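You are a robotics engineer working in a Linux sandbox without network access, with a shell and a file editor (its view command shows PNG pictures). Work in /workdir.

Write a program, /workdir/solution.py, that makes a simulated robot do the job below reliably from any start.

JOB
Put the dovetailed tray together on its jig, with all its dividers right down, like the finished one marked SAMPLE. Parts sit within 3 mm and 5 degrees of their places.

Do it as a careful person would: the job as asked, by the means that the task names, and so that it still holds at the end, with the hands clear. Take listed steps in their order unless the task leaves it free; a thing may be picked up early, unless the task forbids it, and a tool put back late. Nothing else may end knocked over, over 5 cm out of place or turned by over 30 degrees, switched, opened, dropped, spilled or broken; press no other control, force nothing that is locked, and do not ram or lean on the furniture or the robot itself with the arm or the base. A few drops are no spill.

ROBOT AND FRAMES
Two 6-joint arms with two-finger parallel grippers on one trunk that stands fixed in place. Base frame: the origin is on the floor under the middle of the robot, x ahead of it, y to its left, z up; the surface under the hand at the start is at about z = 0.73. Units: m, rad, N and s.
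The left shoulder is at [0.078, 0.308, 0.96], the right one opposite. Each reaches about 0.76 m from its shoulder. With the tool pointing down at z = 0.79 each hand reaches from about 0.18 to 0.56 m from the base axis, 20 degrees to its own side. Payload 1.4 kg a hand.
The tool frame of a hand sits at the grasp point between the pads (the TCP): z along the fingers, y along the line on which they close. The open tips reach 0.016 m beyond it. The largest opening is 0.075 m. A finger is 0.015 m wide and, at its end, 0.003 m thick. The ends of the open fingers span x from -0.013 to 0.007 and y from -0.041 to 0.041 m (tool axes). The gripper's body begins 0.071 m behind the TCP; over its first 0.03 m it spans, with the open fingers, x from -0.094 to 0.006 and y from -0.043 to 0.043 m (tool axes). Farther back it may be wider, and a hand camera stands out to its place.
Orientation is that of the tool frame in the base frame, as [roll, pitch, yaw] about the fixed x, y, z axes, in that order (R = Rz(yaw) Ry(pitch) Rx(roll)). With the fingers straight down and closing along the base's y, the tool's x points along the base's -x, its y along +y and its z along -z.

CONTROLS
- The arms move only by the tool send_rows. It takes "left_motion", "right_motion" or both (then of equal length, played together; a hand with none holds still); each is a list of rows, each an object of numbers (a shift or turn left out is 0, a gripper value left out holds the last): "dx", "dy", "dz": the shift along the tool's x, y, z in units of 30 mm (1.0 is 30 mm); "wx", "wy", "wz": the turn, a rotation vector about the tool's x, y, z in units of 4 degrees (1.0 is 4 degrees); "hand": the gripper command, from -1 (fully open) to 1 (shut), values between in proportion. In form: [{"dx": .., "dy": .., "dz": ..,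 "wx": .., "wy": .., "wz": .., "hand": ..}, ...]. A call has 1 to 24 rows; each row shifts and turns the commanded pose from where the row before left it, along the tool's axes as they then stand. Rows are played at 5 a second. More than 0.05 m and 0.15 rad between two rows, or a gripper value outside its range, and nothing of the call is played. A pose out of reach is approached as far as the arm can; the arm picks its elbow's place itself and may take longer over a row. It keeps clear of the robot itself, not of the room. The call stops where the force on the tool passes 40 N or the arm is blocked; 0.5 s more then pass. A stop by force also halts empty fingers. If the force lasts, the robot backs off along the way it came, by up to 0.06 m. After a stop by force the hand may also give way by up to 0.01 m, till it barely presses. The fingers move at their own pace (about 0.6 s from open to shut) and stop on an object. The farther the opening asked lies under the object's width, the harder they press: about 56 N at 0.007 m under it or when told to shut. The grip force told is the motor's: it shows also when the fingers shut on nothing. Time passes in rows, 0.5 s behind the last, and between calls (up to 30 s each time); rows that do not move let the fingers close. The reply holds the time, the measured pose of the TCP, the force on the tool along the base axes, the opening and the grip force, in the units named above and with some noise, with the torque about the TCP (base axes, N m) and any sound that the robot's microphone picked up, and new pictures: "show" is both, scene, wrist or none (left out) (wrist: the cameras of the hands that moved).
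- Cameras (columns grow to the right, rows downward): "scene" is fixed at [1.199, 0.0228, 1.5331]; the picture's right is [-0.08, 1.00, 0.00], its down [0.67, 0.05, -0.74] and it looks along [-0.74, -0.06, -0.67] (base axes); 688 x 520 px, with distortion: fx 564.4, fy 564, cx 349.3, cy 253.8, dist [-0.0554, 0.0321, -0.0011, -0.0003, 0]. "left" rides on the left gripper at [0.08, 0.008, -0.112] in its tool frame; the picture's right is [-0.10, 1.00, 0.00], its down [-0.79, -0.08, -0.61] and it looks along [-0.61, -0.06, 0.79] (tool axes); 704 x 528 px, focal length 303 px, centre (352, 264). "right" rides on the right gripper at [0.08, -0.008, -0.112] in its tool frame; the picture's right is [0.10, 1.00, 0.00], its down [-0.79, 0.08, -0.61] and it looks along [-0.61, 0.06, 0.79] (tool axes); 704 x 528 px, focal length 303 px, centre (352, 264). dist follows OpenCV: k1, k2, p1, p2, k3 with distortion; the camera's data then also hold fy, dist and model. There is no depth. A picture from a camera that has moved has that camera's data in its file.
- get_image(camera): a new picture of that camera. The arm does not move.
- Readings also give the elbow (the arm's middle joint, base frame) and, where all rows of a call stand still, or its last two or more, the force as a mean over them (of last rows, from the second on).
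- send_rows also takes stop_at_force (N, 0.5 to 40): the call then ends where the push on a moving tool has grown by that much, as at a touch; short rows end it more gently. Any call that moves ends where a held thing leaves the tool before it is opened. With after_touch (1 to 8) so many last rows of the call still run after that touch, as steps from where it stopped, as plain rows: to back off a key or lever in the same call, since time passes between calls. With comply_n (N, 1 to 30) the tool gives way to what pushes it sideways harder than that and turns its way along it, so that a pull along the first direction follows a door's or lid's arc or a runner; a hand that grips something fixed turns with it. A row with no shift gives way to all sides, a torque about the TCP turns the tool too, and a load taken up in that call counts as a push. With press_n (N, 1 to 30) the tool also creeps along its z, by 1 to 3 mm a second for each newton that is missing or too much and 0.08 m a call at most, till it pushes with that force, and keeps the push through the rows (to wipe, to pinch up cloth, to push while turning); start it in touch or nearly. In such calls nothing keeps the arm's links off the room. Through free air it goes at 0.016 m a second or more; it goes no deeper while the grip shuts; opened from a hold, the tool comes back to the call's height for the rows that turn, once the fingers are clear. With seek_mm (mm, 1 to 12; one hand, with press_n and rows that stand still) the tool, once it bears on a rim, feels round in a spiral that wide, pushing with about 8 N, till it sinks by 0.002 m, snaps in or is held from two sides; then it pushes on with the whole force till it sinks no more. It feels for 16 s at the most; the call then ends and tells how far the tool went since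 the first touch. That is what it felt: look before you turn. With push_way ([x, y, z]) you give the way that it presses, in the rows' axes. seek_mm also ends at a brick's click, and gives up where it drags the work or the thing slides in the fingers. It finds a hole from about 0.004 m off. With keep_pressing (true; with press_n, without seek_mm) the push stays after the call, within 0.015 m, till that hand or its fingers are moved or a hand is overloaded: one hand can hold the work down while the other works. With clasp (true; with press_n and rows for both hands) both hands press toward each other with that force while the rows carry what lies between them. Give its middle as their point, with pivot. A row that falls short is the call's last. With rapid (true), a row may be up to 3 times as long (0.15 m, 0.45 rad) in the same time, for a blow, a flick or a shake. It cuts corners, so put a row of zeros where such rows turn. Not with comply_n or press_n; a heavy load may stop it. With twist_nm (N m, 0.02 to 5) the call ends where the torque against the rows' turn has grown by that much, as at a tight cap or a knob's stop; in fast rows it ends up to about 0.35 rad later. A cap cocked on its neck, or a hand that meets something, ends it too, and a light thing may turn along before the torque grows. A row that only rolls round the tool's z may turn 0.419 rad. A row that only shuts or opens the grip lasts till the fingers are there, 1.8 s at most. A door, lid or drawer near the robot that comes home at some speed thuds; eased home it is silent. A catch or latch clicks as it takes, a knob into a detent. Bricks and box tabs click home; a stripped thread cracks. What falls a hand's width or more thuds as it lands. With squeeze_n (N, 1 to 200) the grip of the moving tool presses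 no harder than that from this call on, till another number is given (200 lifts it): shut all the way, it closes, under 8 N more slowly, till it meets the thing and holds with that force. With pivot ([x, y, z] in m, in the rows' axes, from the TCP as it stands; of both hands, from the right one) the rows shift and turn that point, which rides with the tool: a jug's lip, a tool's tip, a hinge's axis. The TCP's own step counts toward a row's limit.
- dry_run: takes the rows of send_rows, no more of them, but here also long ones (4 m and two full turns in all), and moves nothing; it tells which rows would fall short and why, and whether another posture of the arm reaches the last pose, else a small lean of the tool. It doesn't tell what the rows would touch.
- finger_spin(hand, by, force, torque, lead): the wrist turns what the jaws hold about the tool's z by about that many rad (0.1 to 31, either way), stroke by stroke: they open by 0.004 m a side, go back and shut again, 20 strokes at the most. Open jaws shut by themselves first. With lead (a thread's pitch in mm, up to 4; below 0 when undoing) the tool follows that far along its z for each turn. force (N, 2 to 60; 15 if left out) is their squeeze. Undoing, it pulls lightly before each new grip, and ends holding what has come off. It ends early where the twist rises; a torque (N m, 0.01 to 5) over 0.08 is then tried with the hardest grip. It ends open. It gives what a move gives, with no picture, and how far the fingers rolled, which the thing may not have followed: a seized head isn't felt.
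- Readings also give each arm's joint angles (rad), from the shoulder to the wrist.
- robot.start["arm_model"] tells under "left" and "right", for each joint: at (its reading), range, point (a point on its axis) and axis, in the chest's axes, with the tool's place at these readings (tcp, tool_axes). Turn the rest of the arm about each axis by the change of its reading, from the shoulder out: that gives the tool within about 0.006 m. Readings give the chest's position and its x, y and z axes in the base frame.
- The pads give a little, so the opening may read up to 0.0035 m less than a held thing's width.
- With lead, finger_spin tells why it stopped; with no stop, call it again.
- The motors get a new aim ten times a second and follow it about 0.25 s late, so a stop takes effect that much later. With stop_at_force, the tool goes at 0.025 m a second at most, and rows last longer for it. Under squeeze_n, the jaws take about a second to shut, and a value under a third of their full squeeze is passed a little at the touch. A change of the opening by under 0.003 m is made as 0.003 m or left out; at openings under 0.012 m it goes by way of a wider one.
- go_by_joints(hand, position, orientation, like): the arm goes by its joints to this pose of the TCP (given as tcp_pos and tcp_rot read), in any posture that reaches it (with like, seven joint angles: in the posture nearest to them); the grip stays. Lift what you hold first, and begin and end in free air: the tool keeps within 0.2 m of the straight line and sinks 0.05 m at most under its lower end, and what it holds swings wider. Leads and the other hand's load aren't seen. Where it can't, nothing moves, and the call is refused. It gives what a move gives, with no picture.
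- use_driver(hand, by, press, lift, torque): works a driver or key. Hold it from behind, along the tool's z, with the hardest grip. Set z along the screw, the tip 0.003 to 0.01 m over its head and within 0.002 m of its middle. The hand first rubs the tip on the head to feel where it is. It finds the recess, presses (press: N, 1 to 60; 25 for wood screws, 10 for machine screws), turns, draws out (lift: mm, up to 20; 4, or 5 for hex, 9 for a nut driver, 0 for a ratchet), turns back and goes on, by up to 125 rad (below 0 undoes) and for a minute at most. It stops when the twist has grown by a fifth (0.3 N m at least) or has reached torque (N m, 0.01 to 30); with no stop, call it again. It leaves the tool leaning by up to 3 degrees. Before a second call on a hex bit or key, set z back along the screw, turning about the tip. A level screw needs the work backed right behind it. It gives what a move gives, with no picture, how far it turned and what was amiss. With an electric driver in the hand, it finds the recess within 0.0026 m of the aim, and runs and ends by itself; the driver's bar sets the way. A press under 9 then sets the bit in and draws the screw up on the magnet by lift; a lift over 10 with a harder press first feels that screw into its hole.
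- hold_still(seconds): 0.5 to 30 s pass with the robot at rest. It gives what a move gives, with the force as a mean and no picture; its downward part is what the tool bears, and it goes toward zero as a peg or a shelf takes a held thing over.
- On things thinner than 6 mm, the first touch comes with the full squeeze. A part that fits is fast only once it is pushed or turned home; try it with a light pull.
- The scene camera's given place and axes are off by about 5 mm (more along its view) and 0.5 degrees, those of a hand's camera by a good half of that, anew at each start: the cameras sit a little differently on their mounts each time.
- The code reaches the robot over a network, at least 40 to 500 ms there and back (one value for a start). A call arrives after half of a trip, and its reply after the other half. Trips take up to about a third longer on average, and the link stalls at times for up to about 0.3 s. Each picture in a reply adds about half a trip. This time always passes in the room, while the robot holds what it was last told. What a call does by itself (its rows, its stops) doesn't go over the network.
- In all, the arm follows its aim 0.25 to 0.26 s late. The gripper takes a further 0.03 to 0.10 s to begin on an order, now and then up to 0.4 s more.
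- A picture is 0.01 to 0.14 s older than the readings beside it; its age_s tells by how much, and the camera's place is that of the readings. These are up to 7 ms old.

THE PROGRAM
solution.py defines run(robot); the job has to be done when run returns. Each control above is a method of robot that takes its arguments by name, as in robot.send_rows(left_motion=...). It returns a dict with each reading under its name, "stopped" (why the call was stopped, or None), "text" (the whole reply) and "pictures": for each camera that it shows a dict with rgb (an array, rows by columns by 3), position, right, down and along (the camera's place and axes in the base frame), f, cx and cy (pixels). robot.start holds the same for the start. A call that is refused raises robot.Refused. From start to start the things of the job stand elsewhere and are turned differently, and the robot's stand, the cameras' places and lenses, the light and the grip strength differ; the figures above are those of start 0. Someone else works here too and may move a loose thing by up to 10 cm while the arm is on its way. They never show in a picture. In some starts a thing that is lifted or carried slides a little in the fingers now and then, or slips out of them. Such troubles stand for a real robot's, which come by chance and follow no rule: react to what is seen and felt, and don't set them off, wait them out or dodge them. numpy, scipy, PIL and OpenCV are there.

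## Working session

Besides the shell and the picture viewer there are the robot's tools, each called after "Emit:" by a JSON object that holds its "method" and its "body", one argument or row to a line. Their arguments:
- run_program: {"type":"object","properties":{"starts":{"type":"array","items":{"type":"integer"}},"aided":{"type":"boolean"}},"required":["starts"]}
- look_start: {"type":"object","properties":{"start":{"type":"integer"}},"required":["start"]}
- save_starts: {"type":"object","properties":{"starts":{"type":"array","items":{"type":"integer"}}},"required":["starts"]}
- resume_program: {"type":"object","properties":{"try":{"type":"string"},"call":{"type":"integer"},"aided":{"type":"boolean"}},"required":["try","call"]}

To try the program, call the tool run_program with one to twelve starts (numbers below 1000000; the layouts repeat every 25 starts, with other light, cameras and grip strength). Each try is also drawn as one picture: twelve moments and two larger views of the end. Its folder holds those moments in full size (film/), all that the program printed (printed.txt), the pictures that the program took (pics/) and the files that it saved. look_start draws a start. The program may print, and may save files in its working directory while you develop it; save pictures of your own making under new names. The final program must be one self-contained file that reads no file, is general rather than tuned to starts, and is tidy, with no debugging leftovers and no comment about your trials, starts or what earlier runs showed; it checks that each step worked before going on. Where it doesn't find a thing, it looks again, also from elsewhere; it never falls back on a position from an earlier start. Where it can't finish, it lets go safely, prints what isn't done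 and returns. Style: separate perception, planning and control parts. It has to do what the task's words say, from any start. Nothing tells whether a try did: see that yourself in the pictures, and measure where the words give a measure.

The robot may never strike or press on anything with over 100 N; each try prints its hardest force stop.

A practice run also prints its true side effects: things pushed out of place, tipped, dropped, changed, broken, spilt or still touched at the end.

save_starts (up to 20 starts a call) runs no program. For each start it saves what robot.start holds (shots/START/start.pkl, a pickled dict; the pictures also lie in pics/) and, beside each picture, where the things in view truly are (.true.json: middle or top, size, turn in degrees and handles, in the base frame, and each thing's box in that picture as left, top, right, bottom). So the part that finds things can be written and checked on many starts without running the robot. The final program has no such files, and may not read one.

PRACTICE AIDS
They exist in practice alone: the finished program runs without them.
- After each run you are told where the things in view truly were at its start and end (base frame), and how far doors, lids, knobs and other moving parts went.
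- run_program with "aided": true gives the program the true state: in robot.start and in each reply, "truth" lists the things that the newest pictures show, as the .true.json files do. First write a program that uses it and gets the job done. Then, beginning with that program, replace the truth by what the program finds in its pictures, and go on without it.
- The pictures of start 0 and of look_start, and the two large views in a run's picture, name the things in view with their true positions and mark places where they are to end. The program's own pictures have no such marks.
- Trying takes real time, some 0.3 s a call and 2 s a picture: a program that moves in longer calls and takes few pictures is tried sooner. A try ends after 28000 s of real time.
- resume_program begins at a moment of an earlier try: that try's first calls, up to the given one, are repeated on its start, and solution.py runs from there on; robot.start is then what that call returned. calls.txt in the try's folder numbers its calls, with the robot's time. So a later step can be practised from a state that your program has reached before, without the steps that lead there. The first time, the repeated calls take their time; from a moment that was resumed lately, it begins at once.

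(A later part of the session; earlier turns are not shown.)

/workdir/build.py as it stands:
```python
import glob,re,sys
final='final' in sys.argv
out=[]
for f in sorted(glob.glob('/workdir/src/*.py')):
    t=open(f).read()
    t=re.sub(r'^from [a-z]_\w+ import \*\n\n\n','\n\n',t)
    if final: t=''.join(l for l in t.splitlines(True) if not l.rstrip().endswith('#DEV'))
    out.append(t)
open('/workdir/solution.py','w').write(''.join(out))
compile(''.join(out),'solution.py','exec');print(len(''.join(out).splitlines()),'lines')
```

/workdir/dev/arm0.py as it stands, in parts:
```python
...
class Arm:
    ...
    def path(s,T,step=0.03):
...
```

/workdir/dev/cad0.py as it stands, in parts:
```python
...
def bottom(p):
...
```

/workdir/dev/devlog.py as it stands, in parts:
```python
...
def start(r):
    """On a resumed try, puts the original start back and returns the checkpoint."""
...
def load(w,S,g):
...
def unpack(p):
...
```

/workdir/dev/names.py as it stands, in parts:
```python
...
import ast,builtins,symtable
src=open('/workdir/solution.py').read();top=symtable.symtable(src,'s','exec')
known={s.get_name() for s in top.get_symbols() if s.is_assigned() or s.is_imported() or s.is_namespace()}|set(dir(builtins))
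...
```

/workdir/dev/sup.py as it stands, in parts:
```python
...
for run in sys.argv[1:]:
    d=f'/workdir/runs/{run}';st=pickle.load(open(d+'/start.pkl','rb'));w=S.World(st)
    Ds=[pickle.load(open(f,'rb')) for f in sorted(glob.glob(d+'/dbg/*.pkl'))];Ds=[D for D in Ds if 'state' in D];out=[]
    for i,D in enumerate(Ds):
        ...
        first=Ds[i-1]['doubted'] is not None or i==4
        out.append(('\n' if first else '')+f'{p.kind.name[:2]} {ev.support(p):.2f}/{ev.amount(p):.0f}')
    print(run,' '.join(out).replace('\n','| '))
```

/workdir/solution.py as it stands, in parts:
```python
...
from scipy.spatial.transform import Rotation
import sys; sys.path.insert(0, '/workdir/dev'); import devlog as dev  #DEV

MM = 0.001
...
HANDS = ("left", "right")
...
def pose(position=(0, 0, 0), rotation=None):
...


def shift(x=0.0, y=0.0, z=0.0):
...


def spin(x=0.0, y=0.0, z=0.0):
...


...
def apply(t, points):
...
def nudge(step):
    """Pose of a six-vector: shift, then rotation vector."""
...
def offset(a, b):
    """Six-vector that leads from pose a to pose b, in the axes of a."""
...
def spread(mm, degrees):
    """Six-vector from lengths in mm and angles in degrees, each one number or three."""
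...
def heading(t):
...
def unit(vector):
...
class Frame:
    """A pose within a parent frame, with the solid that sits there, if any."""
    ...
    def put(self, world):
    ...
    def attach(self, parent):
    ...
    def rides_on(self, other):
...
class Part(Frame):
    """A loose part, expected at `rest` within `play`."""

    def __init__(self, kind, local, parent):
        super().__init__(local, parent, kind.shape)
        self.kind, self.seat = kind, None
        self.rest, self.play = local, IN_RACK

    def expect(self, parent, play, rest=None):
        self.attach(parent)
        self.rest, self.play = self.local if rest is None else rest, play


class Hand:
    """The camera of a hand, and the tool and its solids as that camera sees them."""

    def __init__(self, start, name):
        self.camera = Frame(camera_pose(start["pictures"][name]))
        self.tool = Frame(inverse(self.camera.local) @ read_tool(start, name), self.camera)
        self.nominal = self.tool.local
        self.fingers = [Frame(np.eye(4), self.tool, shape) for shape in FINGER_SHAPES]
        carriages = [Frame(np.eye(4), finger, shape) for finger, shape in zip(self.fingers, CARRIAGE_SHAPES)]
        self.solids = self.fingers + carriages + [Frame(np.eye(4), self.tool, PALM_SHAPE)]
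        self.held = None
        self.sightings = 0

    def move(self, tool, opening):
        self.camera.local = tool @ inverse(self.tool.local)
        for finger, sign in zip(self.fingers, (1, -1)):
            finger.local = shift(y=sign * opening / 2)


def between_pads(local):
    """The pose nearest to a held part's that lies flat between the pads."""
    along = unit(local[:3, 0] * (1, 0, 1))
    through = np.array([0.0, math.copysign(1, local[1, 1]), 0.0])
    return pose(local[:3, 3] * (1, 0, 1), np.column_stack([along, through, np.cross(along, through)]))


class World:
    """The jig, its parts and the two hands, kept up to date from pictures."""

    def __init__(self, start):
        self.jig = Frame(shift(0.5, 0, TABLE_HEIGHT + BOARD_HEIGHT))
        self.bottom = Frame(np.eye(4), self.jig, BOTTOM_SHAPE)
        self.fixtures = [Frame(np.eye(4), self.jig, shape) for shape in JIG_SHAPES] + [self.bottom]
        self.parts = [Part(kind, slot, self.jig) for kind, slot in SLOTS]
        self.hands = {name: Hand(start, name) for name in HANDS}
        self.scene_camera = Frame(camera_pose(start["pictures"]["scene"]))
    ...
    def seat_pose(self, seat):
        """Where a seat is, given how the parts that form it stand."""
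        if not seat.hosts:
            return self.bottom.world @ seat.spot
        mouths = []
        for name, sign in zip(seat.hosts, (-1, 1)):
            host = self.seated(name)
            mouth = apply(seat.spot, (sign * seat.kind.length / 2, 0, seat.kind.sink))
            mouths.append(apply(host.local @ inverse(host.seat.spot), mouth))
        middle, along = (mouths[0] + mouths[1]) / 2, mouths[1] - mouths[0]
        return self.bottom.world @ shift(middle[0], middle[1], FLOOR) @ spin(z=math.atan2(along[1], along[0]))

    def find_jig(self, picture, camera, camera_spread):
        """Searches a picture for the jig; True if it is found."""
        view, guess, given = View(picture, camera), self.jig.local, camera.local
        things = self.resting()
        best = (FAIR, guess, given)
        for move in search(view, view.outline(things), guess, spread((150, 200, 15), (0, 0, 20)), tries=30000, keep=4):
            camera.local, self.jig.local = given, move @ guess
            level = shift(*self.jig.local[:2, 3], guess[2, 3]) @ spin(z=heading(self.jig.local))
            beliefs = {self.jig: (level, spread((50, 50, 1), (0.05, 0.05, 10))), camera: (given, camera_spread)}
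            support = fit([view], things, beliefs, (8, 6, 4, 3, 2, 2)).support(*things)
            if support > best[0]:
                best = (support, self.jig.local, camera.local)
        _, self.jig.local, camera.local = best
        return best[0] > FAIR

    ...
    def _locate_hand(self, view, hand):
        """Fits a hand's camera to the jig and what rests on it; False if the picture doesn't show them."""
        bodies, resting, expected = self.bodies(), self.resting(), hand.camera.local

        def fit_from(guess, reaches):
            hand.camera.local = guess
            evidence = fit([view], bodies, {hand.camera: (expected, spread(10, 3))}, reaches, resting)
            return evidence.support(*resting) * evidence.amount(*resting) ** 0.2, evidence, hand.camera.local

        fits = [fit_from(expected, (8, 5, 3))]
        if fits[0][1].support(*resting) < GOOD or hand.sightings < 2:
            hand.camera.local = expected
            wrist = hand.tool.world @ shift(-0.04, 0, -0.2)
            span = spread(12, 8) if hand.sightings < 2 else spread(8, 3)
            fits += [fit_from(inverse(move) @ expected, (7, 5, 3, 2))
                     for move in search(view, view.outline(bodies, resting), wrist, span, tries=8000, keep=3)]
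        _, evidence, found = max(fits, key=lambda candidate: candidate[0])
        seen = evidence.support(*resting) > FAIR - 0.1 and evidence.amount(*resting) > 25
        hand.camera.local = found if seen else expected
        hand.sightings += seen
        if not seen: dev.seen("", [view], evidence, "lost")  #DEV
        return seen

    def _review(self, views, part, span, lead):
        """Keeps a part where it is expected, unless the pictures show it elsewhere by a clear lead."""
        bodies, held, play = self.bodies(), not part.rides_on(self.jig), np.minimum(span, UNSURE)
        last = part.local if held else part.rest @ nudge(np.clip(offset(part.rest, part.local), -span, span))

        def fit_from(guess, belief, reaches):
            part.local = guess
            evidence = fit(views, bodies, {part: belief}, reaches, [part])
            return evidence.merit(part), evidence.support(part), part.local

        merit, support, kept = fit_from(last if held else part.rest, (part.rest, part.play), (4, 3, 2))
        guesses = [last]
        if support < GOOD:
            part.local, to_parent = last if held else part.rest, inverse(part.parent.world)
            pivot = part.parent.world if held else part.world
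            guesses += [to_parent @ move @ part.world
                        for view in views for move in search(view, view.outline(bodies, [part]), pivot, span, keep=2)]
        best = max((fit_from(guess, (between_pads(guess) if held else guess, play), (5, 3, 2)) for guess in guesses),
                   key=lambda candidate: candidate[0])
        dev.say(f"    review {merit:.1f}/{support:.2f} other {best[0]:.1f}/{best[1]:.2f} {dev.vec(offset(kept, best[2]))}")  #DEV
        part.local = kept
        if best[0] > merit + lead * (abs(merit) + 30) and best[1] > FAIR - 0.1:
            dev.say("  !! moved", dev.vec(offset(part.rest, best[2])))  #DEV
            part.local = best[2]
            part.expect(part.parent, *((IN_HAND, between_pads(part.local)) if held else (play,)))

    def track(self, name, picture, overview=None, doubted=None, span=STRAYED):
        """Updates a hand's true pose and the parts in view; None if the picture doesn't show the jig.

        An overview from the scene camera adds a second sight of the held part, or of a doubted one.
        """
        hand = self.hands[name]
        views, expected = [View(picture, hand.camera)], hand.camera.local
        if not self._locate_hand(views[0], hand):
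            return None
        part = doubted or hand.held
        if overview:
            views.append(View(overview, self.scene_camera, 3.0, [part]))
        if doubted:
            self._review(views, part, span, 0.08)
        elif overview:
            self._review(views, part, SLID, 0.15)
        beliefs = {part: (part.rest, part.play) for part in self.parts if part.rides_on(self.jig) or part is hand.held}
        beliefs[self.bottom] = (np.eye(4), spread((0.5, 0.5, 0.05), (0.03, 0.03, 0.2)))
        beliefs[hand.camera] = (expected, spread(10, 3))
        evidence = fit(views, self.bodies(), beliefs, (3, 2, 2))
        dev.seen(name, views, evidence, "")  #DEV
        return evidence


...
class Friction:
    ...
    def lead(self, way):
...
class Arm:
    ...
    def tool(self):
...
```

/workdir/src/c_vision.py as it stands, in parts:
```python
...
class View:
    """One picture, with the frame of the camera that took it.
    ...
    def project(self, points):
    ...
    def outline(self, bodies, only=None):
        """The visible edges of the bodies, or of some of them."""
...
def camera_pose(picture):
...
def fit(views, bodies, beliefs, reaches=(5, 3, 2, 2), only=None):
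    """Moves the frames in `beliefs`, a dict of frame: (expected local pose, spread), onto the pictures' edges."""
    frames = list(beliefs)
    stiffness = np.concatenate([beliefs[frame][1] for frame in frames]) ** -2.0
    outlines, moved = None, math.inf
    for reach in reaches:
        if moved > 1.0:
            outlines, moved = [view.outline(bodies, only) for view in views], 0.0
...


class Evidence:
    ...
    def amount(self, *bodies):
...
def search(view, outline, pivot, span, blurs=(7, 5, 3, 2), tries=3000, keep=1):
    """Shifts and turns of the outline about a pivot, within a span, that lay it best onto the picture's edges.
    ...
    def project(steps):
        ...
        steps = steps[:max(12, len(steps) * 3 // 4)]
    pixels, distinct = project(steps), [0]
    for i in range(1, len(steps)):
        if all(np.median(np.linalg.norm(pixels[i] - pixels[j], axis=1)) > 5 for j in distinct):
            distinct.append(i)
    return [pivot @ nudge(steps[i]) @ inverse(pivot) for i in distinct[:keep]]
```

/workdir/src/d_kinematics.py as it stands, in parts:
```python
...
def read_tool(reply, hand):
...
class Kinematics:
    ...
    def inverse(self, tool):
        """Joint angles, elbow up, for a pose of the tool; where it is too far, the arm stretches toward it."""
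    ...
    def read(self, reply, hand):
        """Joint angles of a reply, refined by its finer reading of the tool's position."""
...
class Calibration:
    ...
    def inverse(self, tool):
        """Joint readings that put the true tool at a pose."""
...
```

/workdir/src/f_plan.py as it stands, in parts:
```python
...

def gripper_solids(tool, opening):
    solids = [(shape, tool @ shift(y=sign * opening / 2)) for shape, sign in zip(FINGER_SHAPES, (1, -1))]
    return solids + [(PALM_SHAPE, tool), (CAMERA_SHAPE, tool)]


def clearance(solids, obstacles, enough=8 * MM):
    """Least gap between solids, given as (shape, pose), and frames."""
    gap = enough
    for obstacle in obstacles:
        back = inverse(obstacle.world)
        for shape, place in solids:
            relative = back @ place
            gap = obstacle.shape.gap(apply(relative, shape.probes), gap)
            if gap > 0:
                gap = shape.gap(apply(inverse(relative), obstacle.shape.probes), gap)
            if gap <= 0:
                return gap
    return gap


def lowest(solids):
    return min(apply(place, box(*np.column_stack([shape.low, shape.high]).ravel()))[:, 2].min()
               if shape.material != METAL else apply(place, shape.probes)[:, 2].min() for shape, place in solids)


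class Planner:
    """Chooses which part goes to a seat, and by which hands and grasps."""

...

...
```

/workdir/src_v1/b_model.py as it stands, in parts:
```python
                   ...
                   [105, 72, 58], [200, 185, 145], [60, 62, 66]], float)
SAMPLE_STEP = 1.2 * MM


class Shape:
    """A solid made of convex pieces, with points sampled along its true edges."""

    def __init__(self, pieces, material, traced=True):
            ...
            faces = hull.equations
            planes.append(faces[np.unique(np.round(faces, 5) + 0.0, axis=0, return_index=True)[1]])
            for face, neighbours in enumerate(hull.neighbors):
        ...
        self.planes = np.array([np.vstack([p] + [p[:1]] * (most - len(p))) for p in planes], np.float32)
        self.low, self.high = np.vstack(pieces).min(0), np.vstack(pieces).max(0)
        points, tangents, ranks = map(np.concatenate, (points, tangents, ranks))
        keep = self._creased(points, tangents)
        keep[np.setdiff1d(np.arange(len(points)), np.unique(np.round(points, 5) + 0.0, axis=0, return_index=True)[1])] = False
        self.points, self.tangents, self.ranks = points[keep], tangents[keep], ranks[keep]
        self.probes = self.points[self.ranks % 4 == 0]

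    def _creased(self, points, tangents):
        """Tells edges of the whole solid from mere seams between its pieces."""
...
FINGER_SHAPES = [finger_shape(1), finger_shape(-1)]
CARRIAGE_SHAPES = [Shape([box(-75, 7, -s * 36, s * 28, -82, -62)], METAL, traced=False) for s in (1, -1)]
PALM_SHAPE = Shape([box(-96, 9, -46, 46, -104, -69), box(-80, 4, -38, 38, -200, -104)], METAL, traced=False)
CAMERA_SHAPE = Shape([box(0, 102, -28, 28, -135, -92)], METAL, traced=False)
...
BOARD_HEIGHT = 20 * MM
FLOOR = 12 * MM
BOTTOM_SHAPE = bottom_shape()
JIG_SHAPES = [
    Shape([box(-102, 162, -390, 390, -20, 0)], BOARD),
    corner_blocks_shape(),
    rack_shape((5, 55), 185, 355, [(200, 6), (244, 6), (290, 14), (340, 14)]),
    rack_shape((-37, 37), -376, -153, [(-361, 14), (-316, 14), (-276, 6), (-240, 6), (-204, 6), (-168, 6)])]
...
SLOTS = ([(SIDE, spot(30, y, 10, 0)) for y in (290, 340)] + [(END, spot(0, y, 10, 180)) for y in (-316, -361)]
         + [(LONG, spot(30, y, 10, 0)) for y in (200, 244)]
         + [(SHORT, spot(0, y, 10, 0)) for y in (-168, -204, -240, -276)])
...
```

```bash
cd /workdir && cp -r src src_v2 && python - <<'E'
def sub(f,a,b):
    t=open(f).read();assert t.count(a)==1,(f,a,t.count(a));open(f,'w').write(t.replace(a,b))
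# clearance moves to the models
t=open('src/f_plan.py').read();i=t.index('def gripper_solids');j=t.index('class Planner')
open('src/f_plan.py','w').write(t[:i]+t[j:])
open('src/b_model.py','a').write('''

def gripper_solids(tool, opening):
    """The solids of a hand, each as (shape, pose)."""
    fingers = [(shape, tool @ shift(y=sign * opening / 2)) for shape, sign in zip(FINGER_SHAPES, (1, -1))]
    return fingers + [(PALM_SHAPE, tool), (CAMERA_SHAPE, tool)]


def clearance(solids, obstacles, enough=8 * MM):
    """Least gap between solids and the shapes of some frames; below zero where they overlap."""
    gap = enough
    for obstacle in obstacles:
        back = inverse(obstacle.world)
        for shape, place in solids:
            relative = back @ place
            gap = obstacle.shape.gap(apply(relative, shape.probes), gap)
            gap = shape.gap(apply(inverse(relative), obstacle.shape.probes), gap)
            if gap < -OVERLAP:
                return gap
    return gap


def lowest(solids):
    return min(apply(place, shape.corners)[:, 2].min() for shape, place in solids)
''')
sub('src/b_model.py','''        self.low, self.high = np.vstack(pieces).min(0), np.vstack(pieces).max(0)
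''','''        self.corners = np.vstack(pieces)
        self.low, self.high = self.corners.min(0), self.corners.max(0)
''')
sub('src/b_model.py','''SAMPLE_STEP = 1.2 * MM
''','''SAMPLE_STEP = 1.2 * MM
OVERLAP = 1.5 * MM  # solids that seem to overlap by more can't both be where they seem
''')
sub('src/b_model.py','''FLOOR = 12 * MM
''','''FLOOR = 12 * MM
RACK_DEPTH = 13.8 * MM
''')
sub('src/b_model.py','''        keep = self._creased(points, tangents)
        keep[np.setdiff1d(np.arange(len(points)), np.unique(np.round(points, 5) + 0.0, axis=0, return_index=True)[1])] = False
''','''        keep = np.sort(distinct(points))
        keep = keep[self._creased(points[keep], tangents[keep])]
''')
sub('src/b_model.py','''planes.append(faces[np.unique(np.round(faces, 5) + 0.0, axis=0, return_index=True)[1]])''','planes.append(faces[distinct(faces)])')
sub('src/b_model.py','''class Shape:
''','''def distinct(rows):
    """Indices of the rows that are not repeats."""
    return np.unique(np.round(rows, 5) + 0.0, axis=0, return_index=True)[1]


class Shape:
''')
sub('src/c_vision.py','''    pixels, distinct = project(steps), [0]
    for i in range(1, len(steps)):
        if all(np.median(np.linalg.norm(pixels[i] - pixels[j], axis=1)) > 5 for j in distinct):
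            distinct.append(i)
    return [pivot @ nudge(steps[i]) @ inverse(pivot) for i in distinct[:keep]]''','''    pixels, kept = project(steps), [0]
    for i in range(1, len(steps)):
        if all(np.median(np.linalg.norm(pixels[i] - pixels[j], axis=1)) > 5 for j in kept):
            kept.append(i)
    return [pivot @ nudge(steps[i]) @ inverse(pivot) for i in kept[:keep]]''')
E
cat > src/e_world.py <<'E'
from d_kinematics import *


# ============================================================================
# Perception: what is where
# ============================================================================

TABLE_HEIGHT = 0.73
GOOD, FAIR, POOR = 0.7, 0.5, 0.4  # shares of the predicted edges that a picture bears out

# How closely a part keeps to where it is expected ...
IN_RACK = spread((2, 0.5, 0.2), (2, 0.3, 0.5))
IN_SEAT = spread((0.3, 0.3, 0.1), (0.5, 0.1, 0.15))
IN_HAND = spread((0.6, 0.4, 0.6), (0.6, 0.4, 0.3))
STANDING = spread((4, 4, 0.3), (1, 0.2, 3))
UNSURE = spread((5, 5, 5), (5, 3, 4))
# ... and how far off it is looked for when it isn't there.
SLID = spread((15, 0.4, 15), (0.5, 15, 0.3))
STUCK = spread((0.3, 0.3, 20), (1, 8, 0.2))
TIPPED = spread((0.3, 0.3, 8), (15, 3, 0.2))
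STRAYED = spread((10, 10, 20), (15, 8, 6))
MOVED = spread((110, 110, 0.3), (1, 0.2, 35))


class Part(Frame):
    """A loose part, expected at `rest` within `play`."""

    def __init__(self, kind, local, parent):
        super().__init__(local, parent, kind.shape)
        self.kind, self.seat = kind, None
        self.rest, self.play = local, IN_RACK

    def expect(self, parent, play, rest=None):
        self.attach(parent)
        self.rest, self.play = self.local if rest is None else rest, play


class Hand:
    """The camera of a hand, and the tool and its solids as that camera sees them."""

    def __init__(self, start, name):
        self.camera = Frame(camera_pose(start["pictures"][name]))
        self.tool = Frame(inverse(self.camera.local) @ read_tool(start, name), self.camera)
        self.nominal = self.tool.local
        self.fingers = [Frame(np.eye(4), self.tool, shape) for shape in FINGER_SHAPES]
        carriages = [Frame(np.eye(4), finger, shape) for finger, shape in zip(self.fingers, CARRIAGE_SHAPES)]
        self.solids = self.fingers + carriages + [Frame(np.eye(4), self.tool, PALM_SHAPE)]
        self.held = None
        self.sightings = 0

    def move(self, tool, opening):
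        self.camera.local = tool @ inverse(self.tool.local)
        for finger, sign in zip(self.fingers, (1, -1)):
            finger.local = shift(y=sign * opening / 2)


def between_pads(local):
    """The pose nearest to a held part's that lies flat between the pads."""
    along = unit(local[:3, 0] * (1, 0, 1))
    through = np.array([0.0, math.copysign(1, local[1, 1]), 0.0])
    return pose(local[:3, 3] * (1, 0, 1), np.column_stack([along, through, np.cross(along, through)]))


def upright(place, height=None):
    """The upright pose nearest to one, at its own or at another height."""
    return shift(*place[:2, 3], place[2, 3] if height is None else height) @ spin(z=heading(place))


class World:
    """The jig, its parts and the two hands, kept up to date from pictures."""

    def __init__(self, start):
        self.jig = Frame(shift(0.5, 0, TABLE_HEIGHT + BOARD_HEIGHT))
        self.bottom = Frame(np.eye(4), self.jig, BOTTOM_SHAPE)
        self.fixtures = [Frame(np.eye(4), self.jig, shape) for shape in JIG_SHAPES] + [self.bottom]
        self.parts = [Part(kind, slot, self.jig) for kind, slot in SLOTS]
        self.hands = {name: Hand(start, name) for name in HANDS}
        self.scene_camera = Frame(camera_pose(start["pictures"]["scene"]))
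        self.overseen = False  # whether the scene camera has found the jig

    def resting(self, but=None):
        return self.fixtures + [part for part in self.parts if part.rides_on(self.jig) and part is not but]

    def bodies(self):
        return self.fixtures + self.parts + [solid for hand in self.hands.values() for solid in hand.solids]

    def seated(self, name):
        return next((part for part in self.parts if part.seat and part.seat.name == name), None)

    def seat_pose(self, seat):
        """Where a seat is, given how the parts that form it stand."""
        if not seat.hosts:
            return self.bottom.world @ seat.spot
        mouths = []
        for name, sign in zip(seat.hosts, (-1, 1)):
            host = self.seated(name)
            mouth = apply(seat.spot, (sign * seat.kind.length / 2, 0, seat.kind.sink))
            mouths.append(apply(host.local @ inverse(host.seat.spot), mouth))
        middle, along = (mouths[0] + mouths[1]) / 2, mouths[1] - mouths[0]
        return self.bottom.world @ shift(middle[0], middle[1], FLOOR) @ spin(z=math.atan2(along[1], along[0]))

    def find_jig(self, picture, camera, camera_spread):
        """Searches a picture for the jig; True if it is found."""
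        view, guess, given = View(picture, camera), self.jig.local, camera.local
        things, bodies = self.resting(), self.bodies()
        span = spread((150, 200, 15), (0, 0, 20)) + camera_spread
        best = (FAIR, guess, given)
        for move in search(view, view.outline(bodies, things), guess, span, tries=30000, keep=4):
            level = upright(move @ guess, TABLE_HEIGHT + BOARD_HEIGHT)
            self.jig.local, camera.local = level, level @ inverse(move @ guess) @ given
            beliefs = {self.jig: (level, spread((50, 50, 1), (0.05, 0.05, 10))), camera: (given, camera_spread)}
            support = fit([view], bodies, beliefs, (8, 6, 4, 3, 2, 2), things).support(*things)
            if support > best[0]:
                best = (support, self.jig.local, camera.local)
        dev.say(f"  find jig {best[0]:.2f}", best[1][:3, 3].round(4), round(heading(best[1]), 4))  #DEV
        _, self.jig.local, camera.local = best
        return best[0] > FAIR

    def oversee(self, picture):
        """Finds the jig in a picture of the scene camera, if it shows it."""
        self.overseen = self.find_jig(picture, self.scene_camera, spread(5, 0.5))
        return self.overseen

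    def learn_mount(self, name, picture):
        """Finds from the fingers' outline how the camera sits on its hand; False if they don't stand out."""
        hand = self.hands[name]
        view = View(picture, hand.camera)
        beliefs = {hand.tool: (hand.nominal, spread(3, 0.3))}
        evidence = fit([view], self.bodies(), beliefs, (14, 12, 10, 8, 6, 4, 3, 2, 2), only=hand.fingers)
        dev.seen(name, [view], evidence, "mount")  #DEV
        if evidence.support(*hand.fingers) < GOOD:
            hand.tool.local = hand.nominal
        return hand.tool.local is not hand.nominal

    def _locate_hand(self, view, hand):
        """Fits a hand's camera to the jig and what rests on it; False if the picture doesn't show them."""
        bodies, resting, expected = self.bodies(), self.resting(), hand.camera.local

        def fit_from(guess, reaches):
            hand.camera.local = guess
            evidence = fit([view], bodies, {hand.camera: (expected, spread(10, 3))}, reaches, resting)
            return evidence.support(*resting) * evidence.amount(*resting) ** 0.2, evidence, hand.camera.local

        fits = [fit_from(expected, (8, 5, 3))]
        if fits[0][1].support(*resting) < GOOD or hand.sightings < 2:
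            hand.camera.local = expected
            wrist = hand.tool.world @ shift(-0.04, 0, -0.2)
            span = spread(12, 8) if hand.sightings < 2 else spread(8, 3)
            fits += [fit_from(inverse(move) @ expected, (7, 5, 3, 2))
                     for move in search(view, view.outline(bodies, resting), wrist, span, tries=8000, keep=3)]
        _, evidence, found = max(fits, key=lambda candidate: candidate[0])
        seen = evidence.support(*resting) > POOR and evidence.amount(*resting) > 25
        hand.camera.local = found if seen else expected
        hand.sightings += seen
        if not seen: dev.seen("", [view], evidence, "lost")  #DEV
        return seen

    def _sightings(self, views, part, place, pivot, span, **effort):
        """Local poses within a span of a place at which one of the pictures seems to show a part."""
        part.put(place)
        return [inverse(part.parent.world) @ move @ place for view in views
                for move in search(view, view.outline(self.bodies(), [part]), pivot, span, **effort)]

    def _weigh(self, views, part, guess, belief, reaches=(5, 3, 2)):
        """Fits a part from a guess; returns the merit and the support of the result, and the local pose."""
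        part.local = guess
        evidence = fit(views, self.bodies(), {part: belief}, reaches, [part])
        return evidence.merit(part), evidence.support(part), part.local

    def _review(self, views, part, span, lead):
        """Keeps a part where it is expected, unless the pictures show it elsewhere by a clear lead."""
        held, play = not part.rides_on(self.jig), np.minimum(span, UNSURE)
        last = part.local if held else part.rest @ nudge(np.clip(offset(part.rest, part.local), -span, span))
        expected, guesses = last if held else part.rest, [last]
        merit, support, kept = self._weigh(views, part, expected, (part.rest, part.play), (4, 3, 2))
        if support < GOOD:
            place = part.parent.world @ expected
            guesses += self._sightings(views, part, place, part.parent.world if held else place, span, keep=2)
        best = max((self._weigh(views, part, guess, (between_pads(guess) if held else guess, play))
                    for guess in guesses), key=lambda candidate: candidate[0])
        dev.say(f"    review {merit:.1f}/{support:.2f} other {best[0]:.1f}/{best[1]:.2f} {dev.vec(offset(kept, best[2]))}")  #DEV
        part.local = kept
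        if best[0] > merit + lead * (abs(merit) + 30) and best[1] > POOR:
            dev.say("  !! moved", dev.vec(offset(part.rest, best[2])))  #DEV
            part.local = best[2]
            part.expect(part.parent, *((IN_HAND, between_pads(part.local)) if held else (play,)))

    def _seek(self, views, part):
        """Looks for a part that has been moved, wherever it may stand near its last place."""
        last, others = part.world, self.resting(but=part)
        best = (0.0, FAIR, part.local)
        for height in (0, BOARD_HEIGHT, BOARD_HEIGHT + FLOOR):
            place = upright(last, TABLE_HEIGHT + height - (part.shape.low[2] if height <= BOARD_HEIGHT else 0))
            for guess in self._sightings(views, part, place, place, MOVED, tries=20000, keep=4):
                found = self._weigh(views, part, guess, (guess, STANDING + IN_RACK), (8, 5, 3, 2))
                if found[0] > best[0] and found[1] > FAIR and clearance([(part.shape, part.world)], others) > -OVERLAP:
                    best = found
        dev.say(f"    seek {best[0]:.1f}/{best[1]:.2f}", dev.vec(offset(last, part.parent.world @ best[2])))  #DEV
        part.local = best[2]
        part.expect(self.bottom, STANDING)

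    def track(self, name, picture, overview=None, doubted=None, span=STRAYED):
        """Updates a hand's true pose and the parts in view; None if the picture doesn't show the jig.

        An overview from the scene camera adds a second sight of the held part, or of a doubted one,
        which is looked for within a span.
        """
        hand = self.hands[name]
        views, expected = [View(picture, hand.camera)], hand.camera.local
        if not self._locate_hand(views[0], hand):
            return None
        part = doubted or hand.held
        if overview and self.overseen:
            views.append(View(overview, self.scene_camera, 3.0, [part]))
        if doubted and span is MOVED:
            self._seek(views, part)
        elif doubted:
            self._review(views, part, span, 0.08)
        elif overview:
            self._review(views, part, SLID, 0.15)
        beliefs = {part: (part.rest, part.play) for part in self.parts if part.rides_on(self.jig) or part is hand.held}
        beliefs[self.bottom] = (np.eye(4), spread((0.5, 0.5, 0.05), (0.03, 0.03, 0.2)))
        beliefs[hand.camera] = (expected, spread(10, 3))
        evidence = fit(views, self.bodies(), beliefs, (3, 2, 2))
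        dev.seen(name, views, evidence, "")  #DEV
        return evidence
E
python build.py && python dev/names.py && cat > dev/t_seek.py <<'E'
import sys,pickle,glob,time,numpy as np
sys.path.insert(0,'/workdir/dev');sys.path.insert(0,'/workdir')
import solution as S,devlog as dev
g=vars(S);rng=np.random.default_rng(1)
for run in sys.argv[1:]:
    d=f'/workdir/runs/{run}';st=pickle.load(open(d+'/start.pkl','rb'));w=S.World(st);w.overseen=True
    for f in sorted(glob.glob(d+'/dbg/*.pkl')):
        D=pickle.load(open(f,'rb'))
        if D.get('doubted') is None: continue
        for k in range(2):
            dev.load(w,D['state'],g);p=w.parts[D['doubted']];true=p.world
            if p.play is not S.STANDING: break
            a=rng.uniform(0,6.28);r=rng.uniform(.04,.1);p.put(S.shift(r*np.cos(a),r*np.sin(a))@true@S.spin(z=rng.uniform(-.4,.4)));p.rest=p.local
            t=time.time();ev=w.track(D['name'],dev.unpack(D['picture']),dev.unpack(D['overview']),p,S.MOVED)
            print(run,f[-7:-4],p.kind.name,dev.vec(S.offset(true,p.world)),ev and f'{ev.support(p):.2f}',f'{time.time()-t:.0f}s',flush=True)
E
cat > dev/t_jig.py <<'E'
import sys,pickle,glob,time,numpy as np
sys.path.insert(0,'/workdir/dev');sys.path.insert(0,'/workdir')
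import solution as S,devlog as dev
g=vars(S);dev.ON='print'
for run in sys.argv[1:]:
    d=f'/workdir/runs/{run}';st=pickle.load(open(d+'/start.pkl','rb'));w=S.World(st)
    t=time.time();print(run,w.oversee(st['pictures']['scene']),time.time()-t);jig=w.jig.local
    for n in (2,3,5,6):
        D=pickle.load(open(f'{d}/dbg/{n:03d}.pkl','rb'));w=S.World(st);g0=w.jig.local;dev.load(w,D['state'],g);w.jig.local=g0
        cam=w.hands[D['name']].camera;cam.local=S.camera_pose(D['picture'])
        ok=w.find_jig(dev.unpack(D['picture']),cam,S.spread(8,3))
E
(python dev/t_seek.py 014_start25 014_start34 013_start14 > /tmp/a.txt 2>&1 & python dev/t_jig.py 014_start25 014_start34 013_start14 014_start30 > /tmp/b.txt 2>&1; wait); cat /tmp/a.txt /tmp/b.txt
```

```text
1700 lines
unused globals ['RACK_DEPTH', 'SHORT', 'run']
unused methods ['oversee']
014_start25 014 side [-0.2 0.1 -0.1 -0.2 -0.2 0.2] 0.84 3s
014_start25 014 side [-0.3 0.1 0.1 -0.3 -0.1 0.2] 0.82 3s
014_start25 044 end [-65.2 1.9 0.1 0.0 0.0 1.8] 0.15 2s
014_start25 044 end [-30.2 -79.3 1.0 -0.2 -0.0 1.3] 0.12 2s
014_start34 014 side [23.7 83.0 0.5 -0.0 0.0 -9.5] 0.07 3s
014_start34 014 side [0.1 -0.0 -0.2 0.3 -0.1 -0.1] 0.85 3s
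014_start34 050 end [-0.4 0.1 -0.8 -0.5 -0.2 0.2] 0.81 3s
014_start34 050 end [-0.3 -0.1 -0.8 -0.7 -0.3 0.2] 0.81 3s
014_start34 072 end [-23.0 79.8 0.3 -0.1 0.0 2.3] 0.14 3s
014_start34 072 end [-35.2 -29.0 0.5 -0.1 -0.0 21.0] 0.10 3s
013_start14 017 side [-36.7 29.7 -0.5 -0.1 -0.0 5.6] 0.13 2s
013_start14 017 side [-44.3 -61.8 0.6 -0.0 -0.0 18.2] 0.05 3s
013_start14 053 end [-16.7 68.5 0.3 0.2 0.0 -2.2] 0.16 3s
013_start14 053 end [-9.4 70.0 20.1 2.1 0.5 0.1] 0.50 2s
013_start14 077 end [0.3 -0.1 1.3 0.1 0.4 0.0] 0.87 2s
013_start14 077 end [0.4 -0.1 1.2 0.1 0.4 0.0] 0.87 3s
  find jig 0.94 [ 0.5335 -0.0935  0.75  ] 0.0021
014_start25 True 0.8580837249755859
  find jig 0.90 [ 0.5246 -0.0948  0.75  ] 0.0089
  find jig 0.86 [ 0.5238 -0.0993  0.75  ] 0.0137
  find jig 0.80 [ 0.5256 -0.09    0.75  ] 0.0119
  find jig 0.50 [0.5  0.   0.75] 0.0
  find jig 0.85 [0.5373 0.0615 0.7502] 0.0031
014_start34 True 0.7943463325500488
  find jig 0.91 [0.5241 0.0469 0.7499] -0.0699
  find jig 0.87 [0.5329 0.0541 0.75  ] -0.0574
  find jig 0.81 [0.5183 0.0586 0.75  ] 0.0421
  find jig 0.84 [0.5218 0.0607 0.7501] 0.0409
  find jig 0.83 [0.5336 0.1046 0.75  ] -0.0001
013_start14 True 0.736609935760498
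  find jig 0.89 [0.531  0.1108 0.75  ] 0.002
  find jig 0.86 [0.5306 0.1099 0.7501] 0.0119
  find jig 0.79 [0.5449 0.1001 0.75  ] -0.0503
  find jig 0.83 [0.5448 0.0949 0.75  ] -0.0623
  find jig 0.84 [0.4787 0.0499 0.7502] -0.0024
014_start30 True 0.7827541828155518
  find jig 0.90 [0.4697 0.046  0.7501] -0.0804
  find jig 0.86 [0.4794 0.048  0.7501] -0.0833
  find jig 0.82 [0.4789 0.0562 0.75  ] 0.0219
  find jig 0.83 [0.4819 0.0545 0.75  ] 0.019
```

```bash
cd /workdir && python - <<'E'
def sub(f,a,b):
    t=open(f).read();assert t.count(a)==1,(f,a,t.count(a));open(f,'w').write(t.replace(a,b))
f='src/e_world.py'
sub(f,'''        for height in (0, BOARD_HEIGHT, BOARD_HEIGHT + FLOOR):
            place = upright(last, TABLE_HEIGHT + height - (part.shape.low[2] if height <= BOARD_HEIGHT else 0))
            for guess in self._sightings(views, part, place, place, MOVED, tries=20000, keep=4):
''','''        levels = (-part.shape.low[2], BOARD_HEIGHT - part.shape.low[2], BOARD_HEIGHT + FLOOR)
        for x, y, height in itertools.product((-2, 0, 2), (-2, 0, 2), levels):
            place = upright(last @ shift(x * MOVED[0], y * MOVED[1]), TABLE_HEIGHT + height)
            for guess in self._sightings(views, part, place, place, MOVED, tries=6000, keep=2):
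''')
sub(f,"MOVED = spread((110, 110, 0.3), (1, 0.2, 35))","MOVED = spread((36, 36, 0.3), (1, 0.2, 35))  # one of nine fields round its last place")
E
python build.py; (python dev/t_seek.py 014_start25 014_start34 > /tmp/a.txt 2>&1 & python dev/t_seek.py 013_start14 014_start28 > /tmp/b.txt 2>&1; wait); cat /tmp/a.txt /tmp/b.txt
```

```text
1701 lines
014_start25 014 side [-0.2 0.1 -0.1 -0.2 -0.2 0.2] 0.84 11s
014_start25 014 side [0.3 -0.8 -0.5 -1.2 -0.3 0.2] 0.91 11s
014_start25 044 end [-65.2 1.9 0.1 0.0 0.0 1.8] 0.15 7s
014_start25 044 end [0.1 0.5 -0.3 -0.5 0.0 0.0] 0.55 8s
014_start34 014 side [0.2 0.0 -0.2 0.3 -0.1 -0.1] 0.86 12s
014_start34 014 side [0.2 0.0 -0.2 0.3 -0.1 -0.1] 0.86 10s
014_start34 050 end [-0.4 0.1 -0.8 -0.5 -0.2 0.2] 0.80 9s
014_start34 050 end [-0.3 0.0 -0.7 -0.5 -0.2 0.2] 0.81 8s
014_start34 072 end [-1.1 -0.2 -1.1 0.0 0.9 -0.1] 0.62 8s
014_start34 072 end [-1.0 -0.1 -1.1 0.0 0.8 -0.1] 0.62 9s
013_start14 017 side [-0.5 0.1 0.0 -0.7 -0.2 0.0] 0.93 9s
013_start14 017 side [-0.4 0.1 -0.1 -0.7 -0.3 0.0] 0.92 11s
013_start14 053 end [-0.6 -0.5 -0.8 -0.1 0.6 0.1] 0.77 7s
013_start14 053 end [-0.5 -0.5 -0.7 -0.2 0.6 0.1] 0.77 7s
013_start14 077 end [0.5 -0.2 1.6 0.1 0.3 0.0] 0.88 9s
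013_start14 077 end [0.3 -0.1 1.2 0.1 0.4 0.0] 0.88 9s
014_start28 015 side [-0.3 -0.5 -0.2 -0.5 -0.4 0.1] 0.92 10s
014_start28 015 side [-0.2 -0.5 -0.2 -0.5 -0.5 0.1] 0.93 10s
014_start28 042 end [0.0 -0.3 0.1 -1.0 0.1 0.1] 0.71 7s
014_start28 042 end [0.1 -0.2 0.3 -0.9 0.0 0.1] 0.70 8s
```

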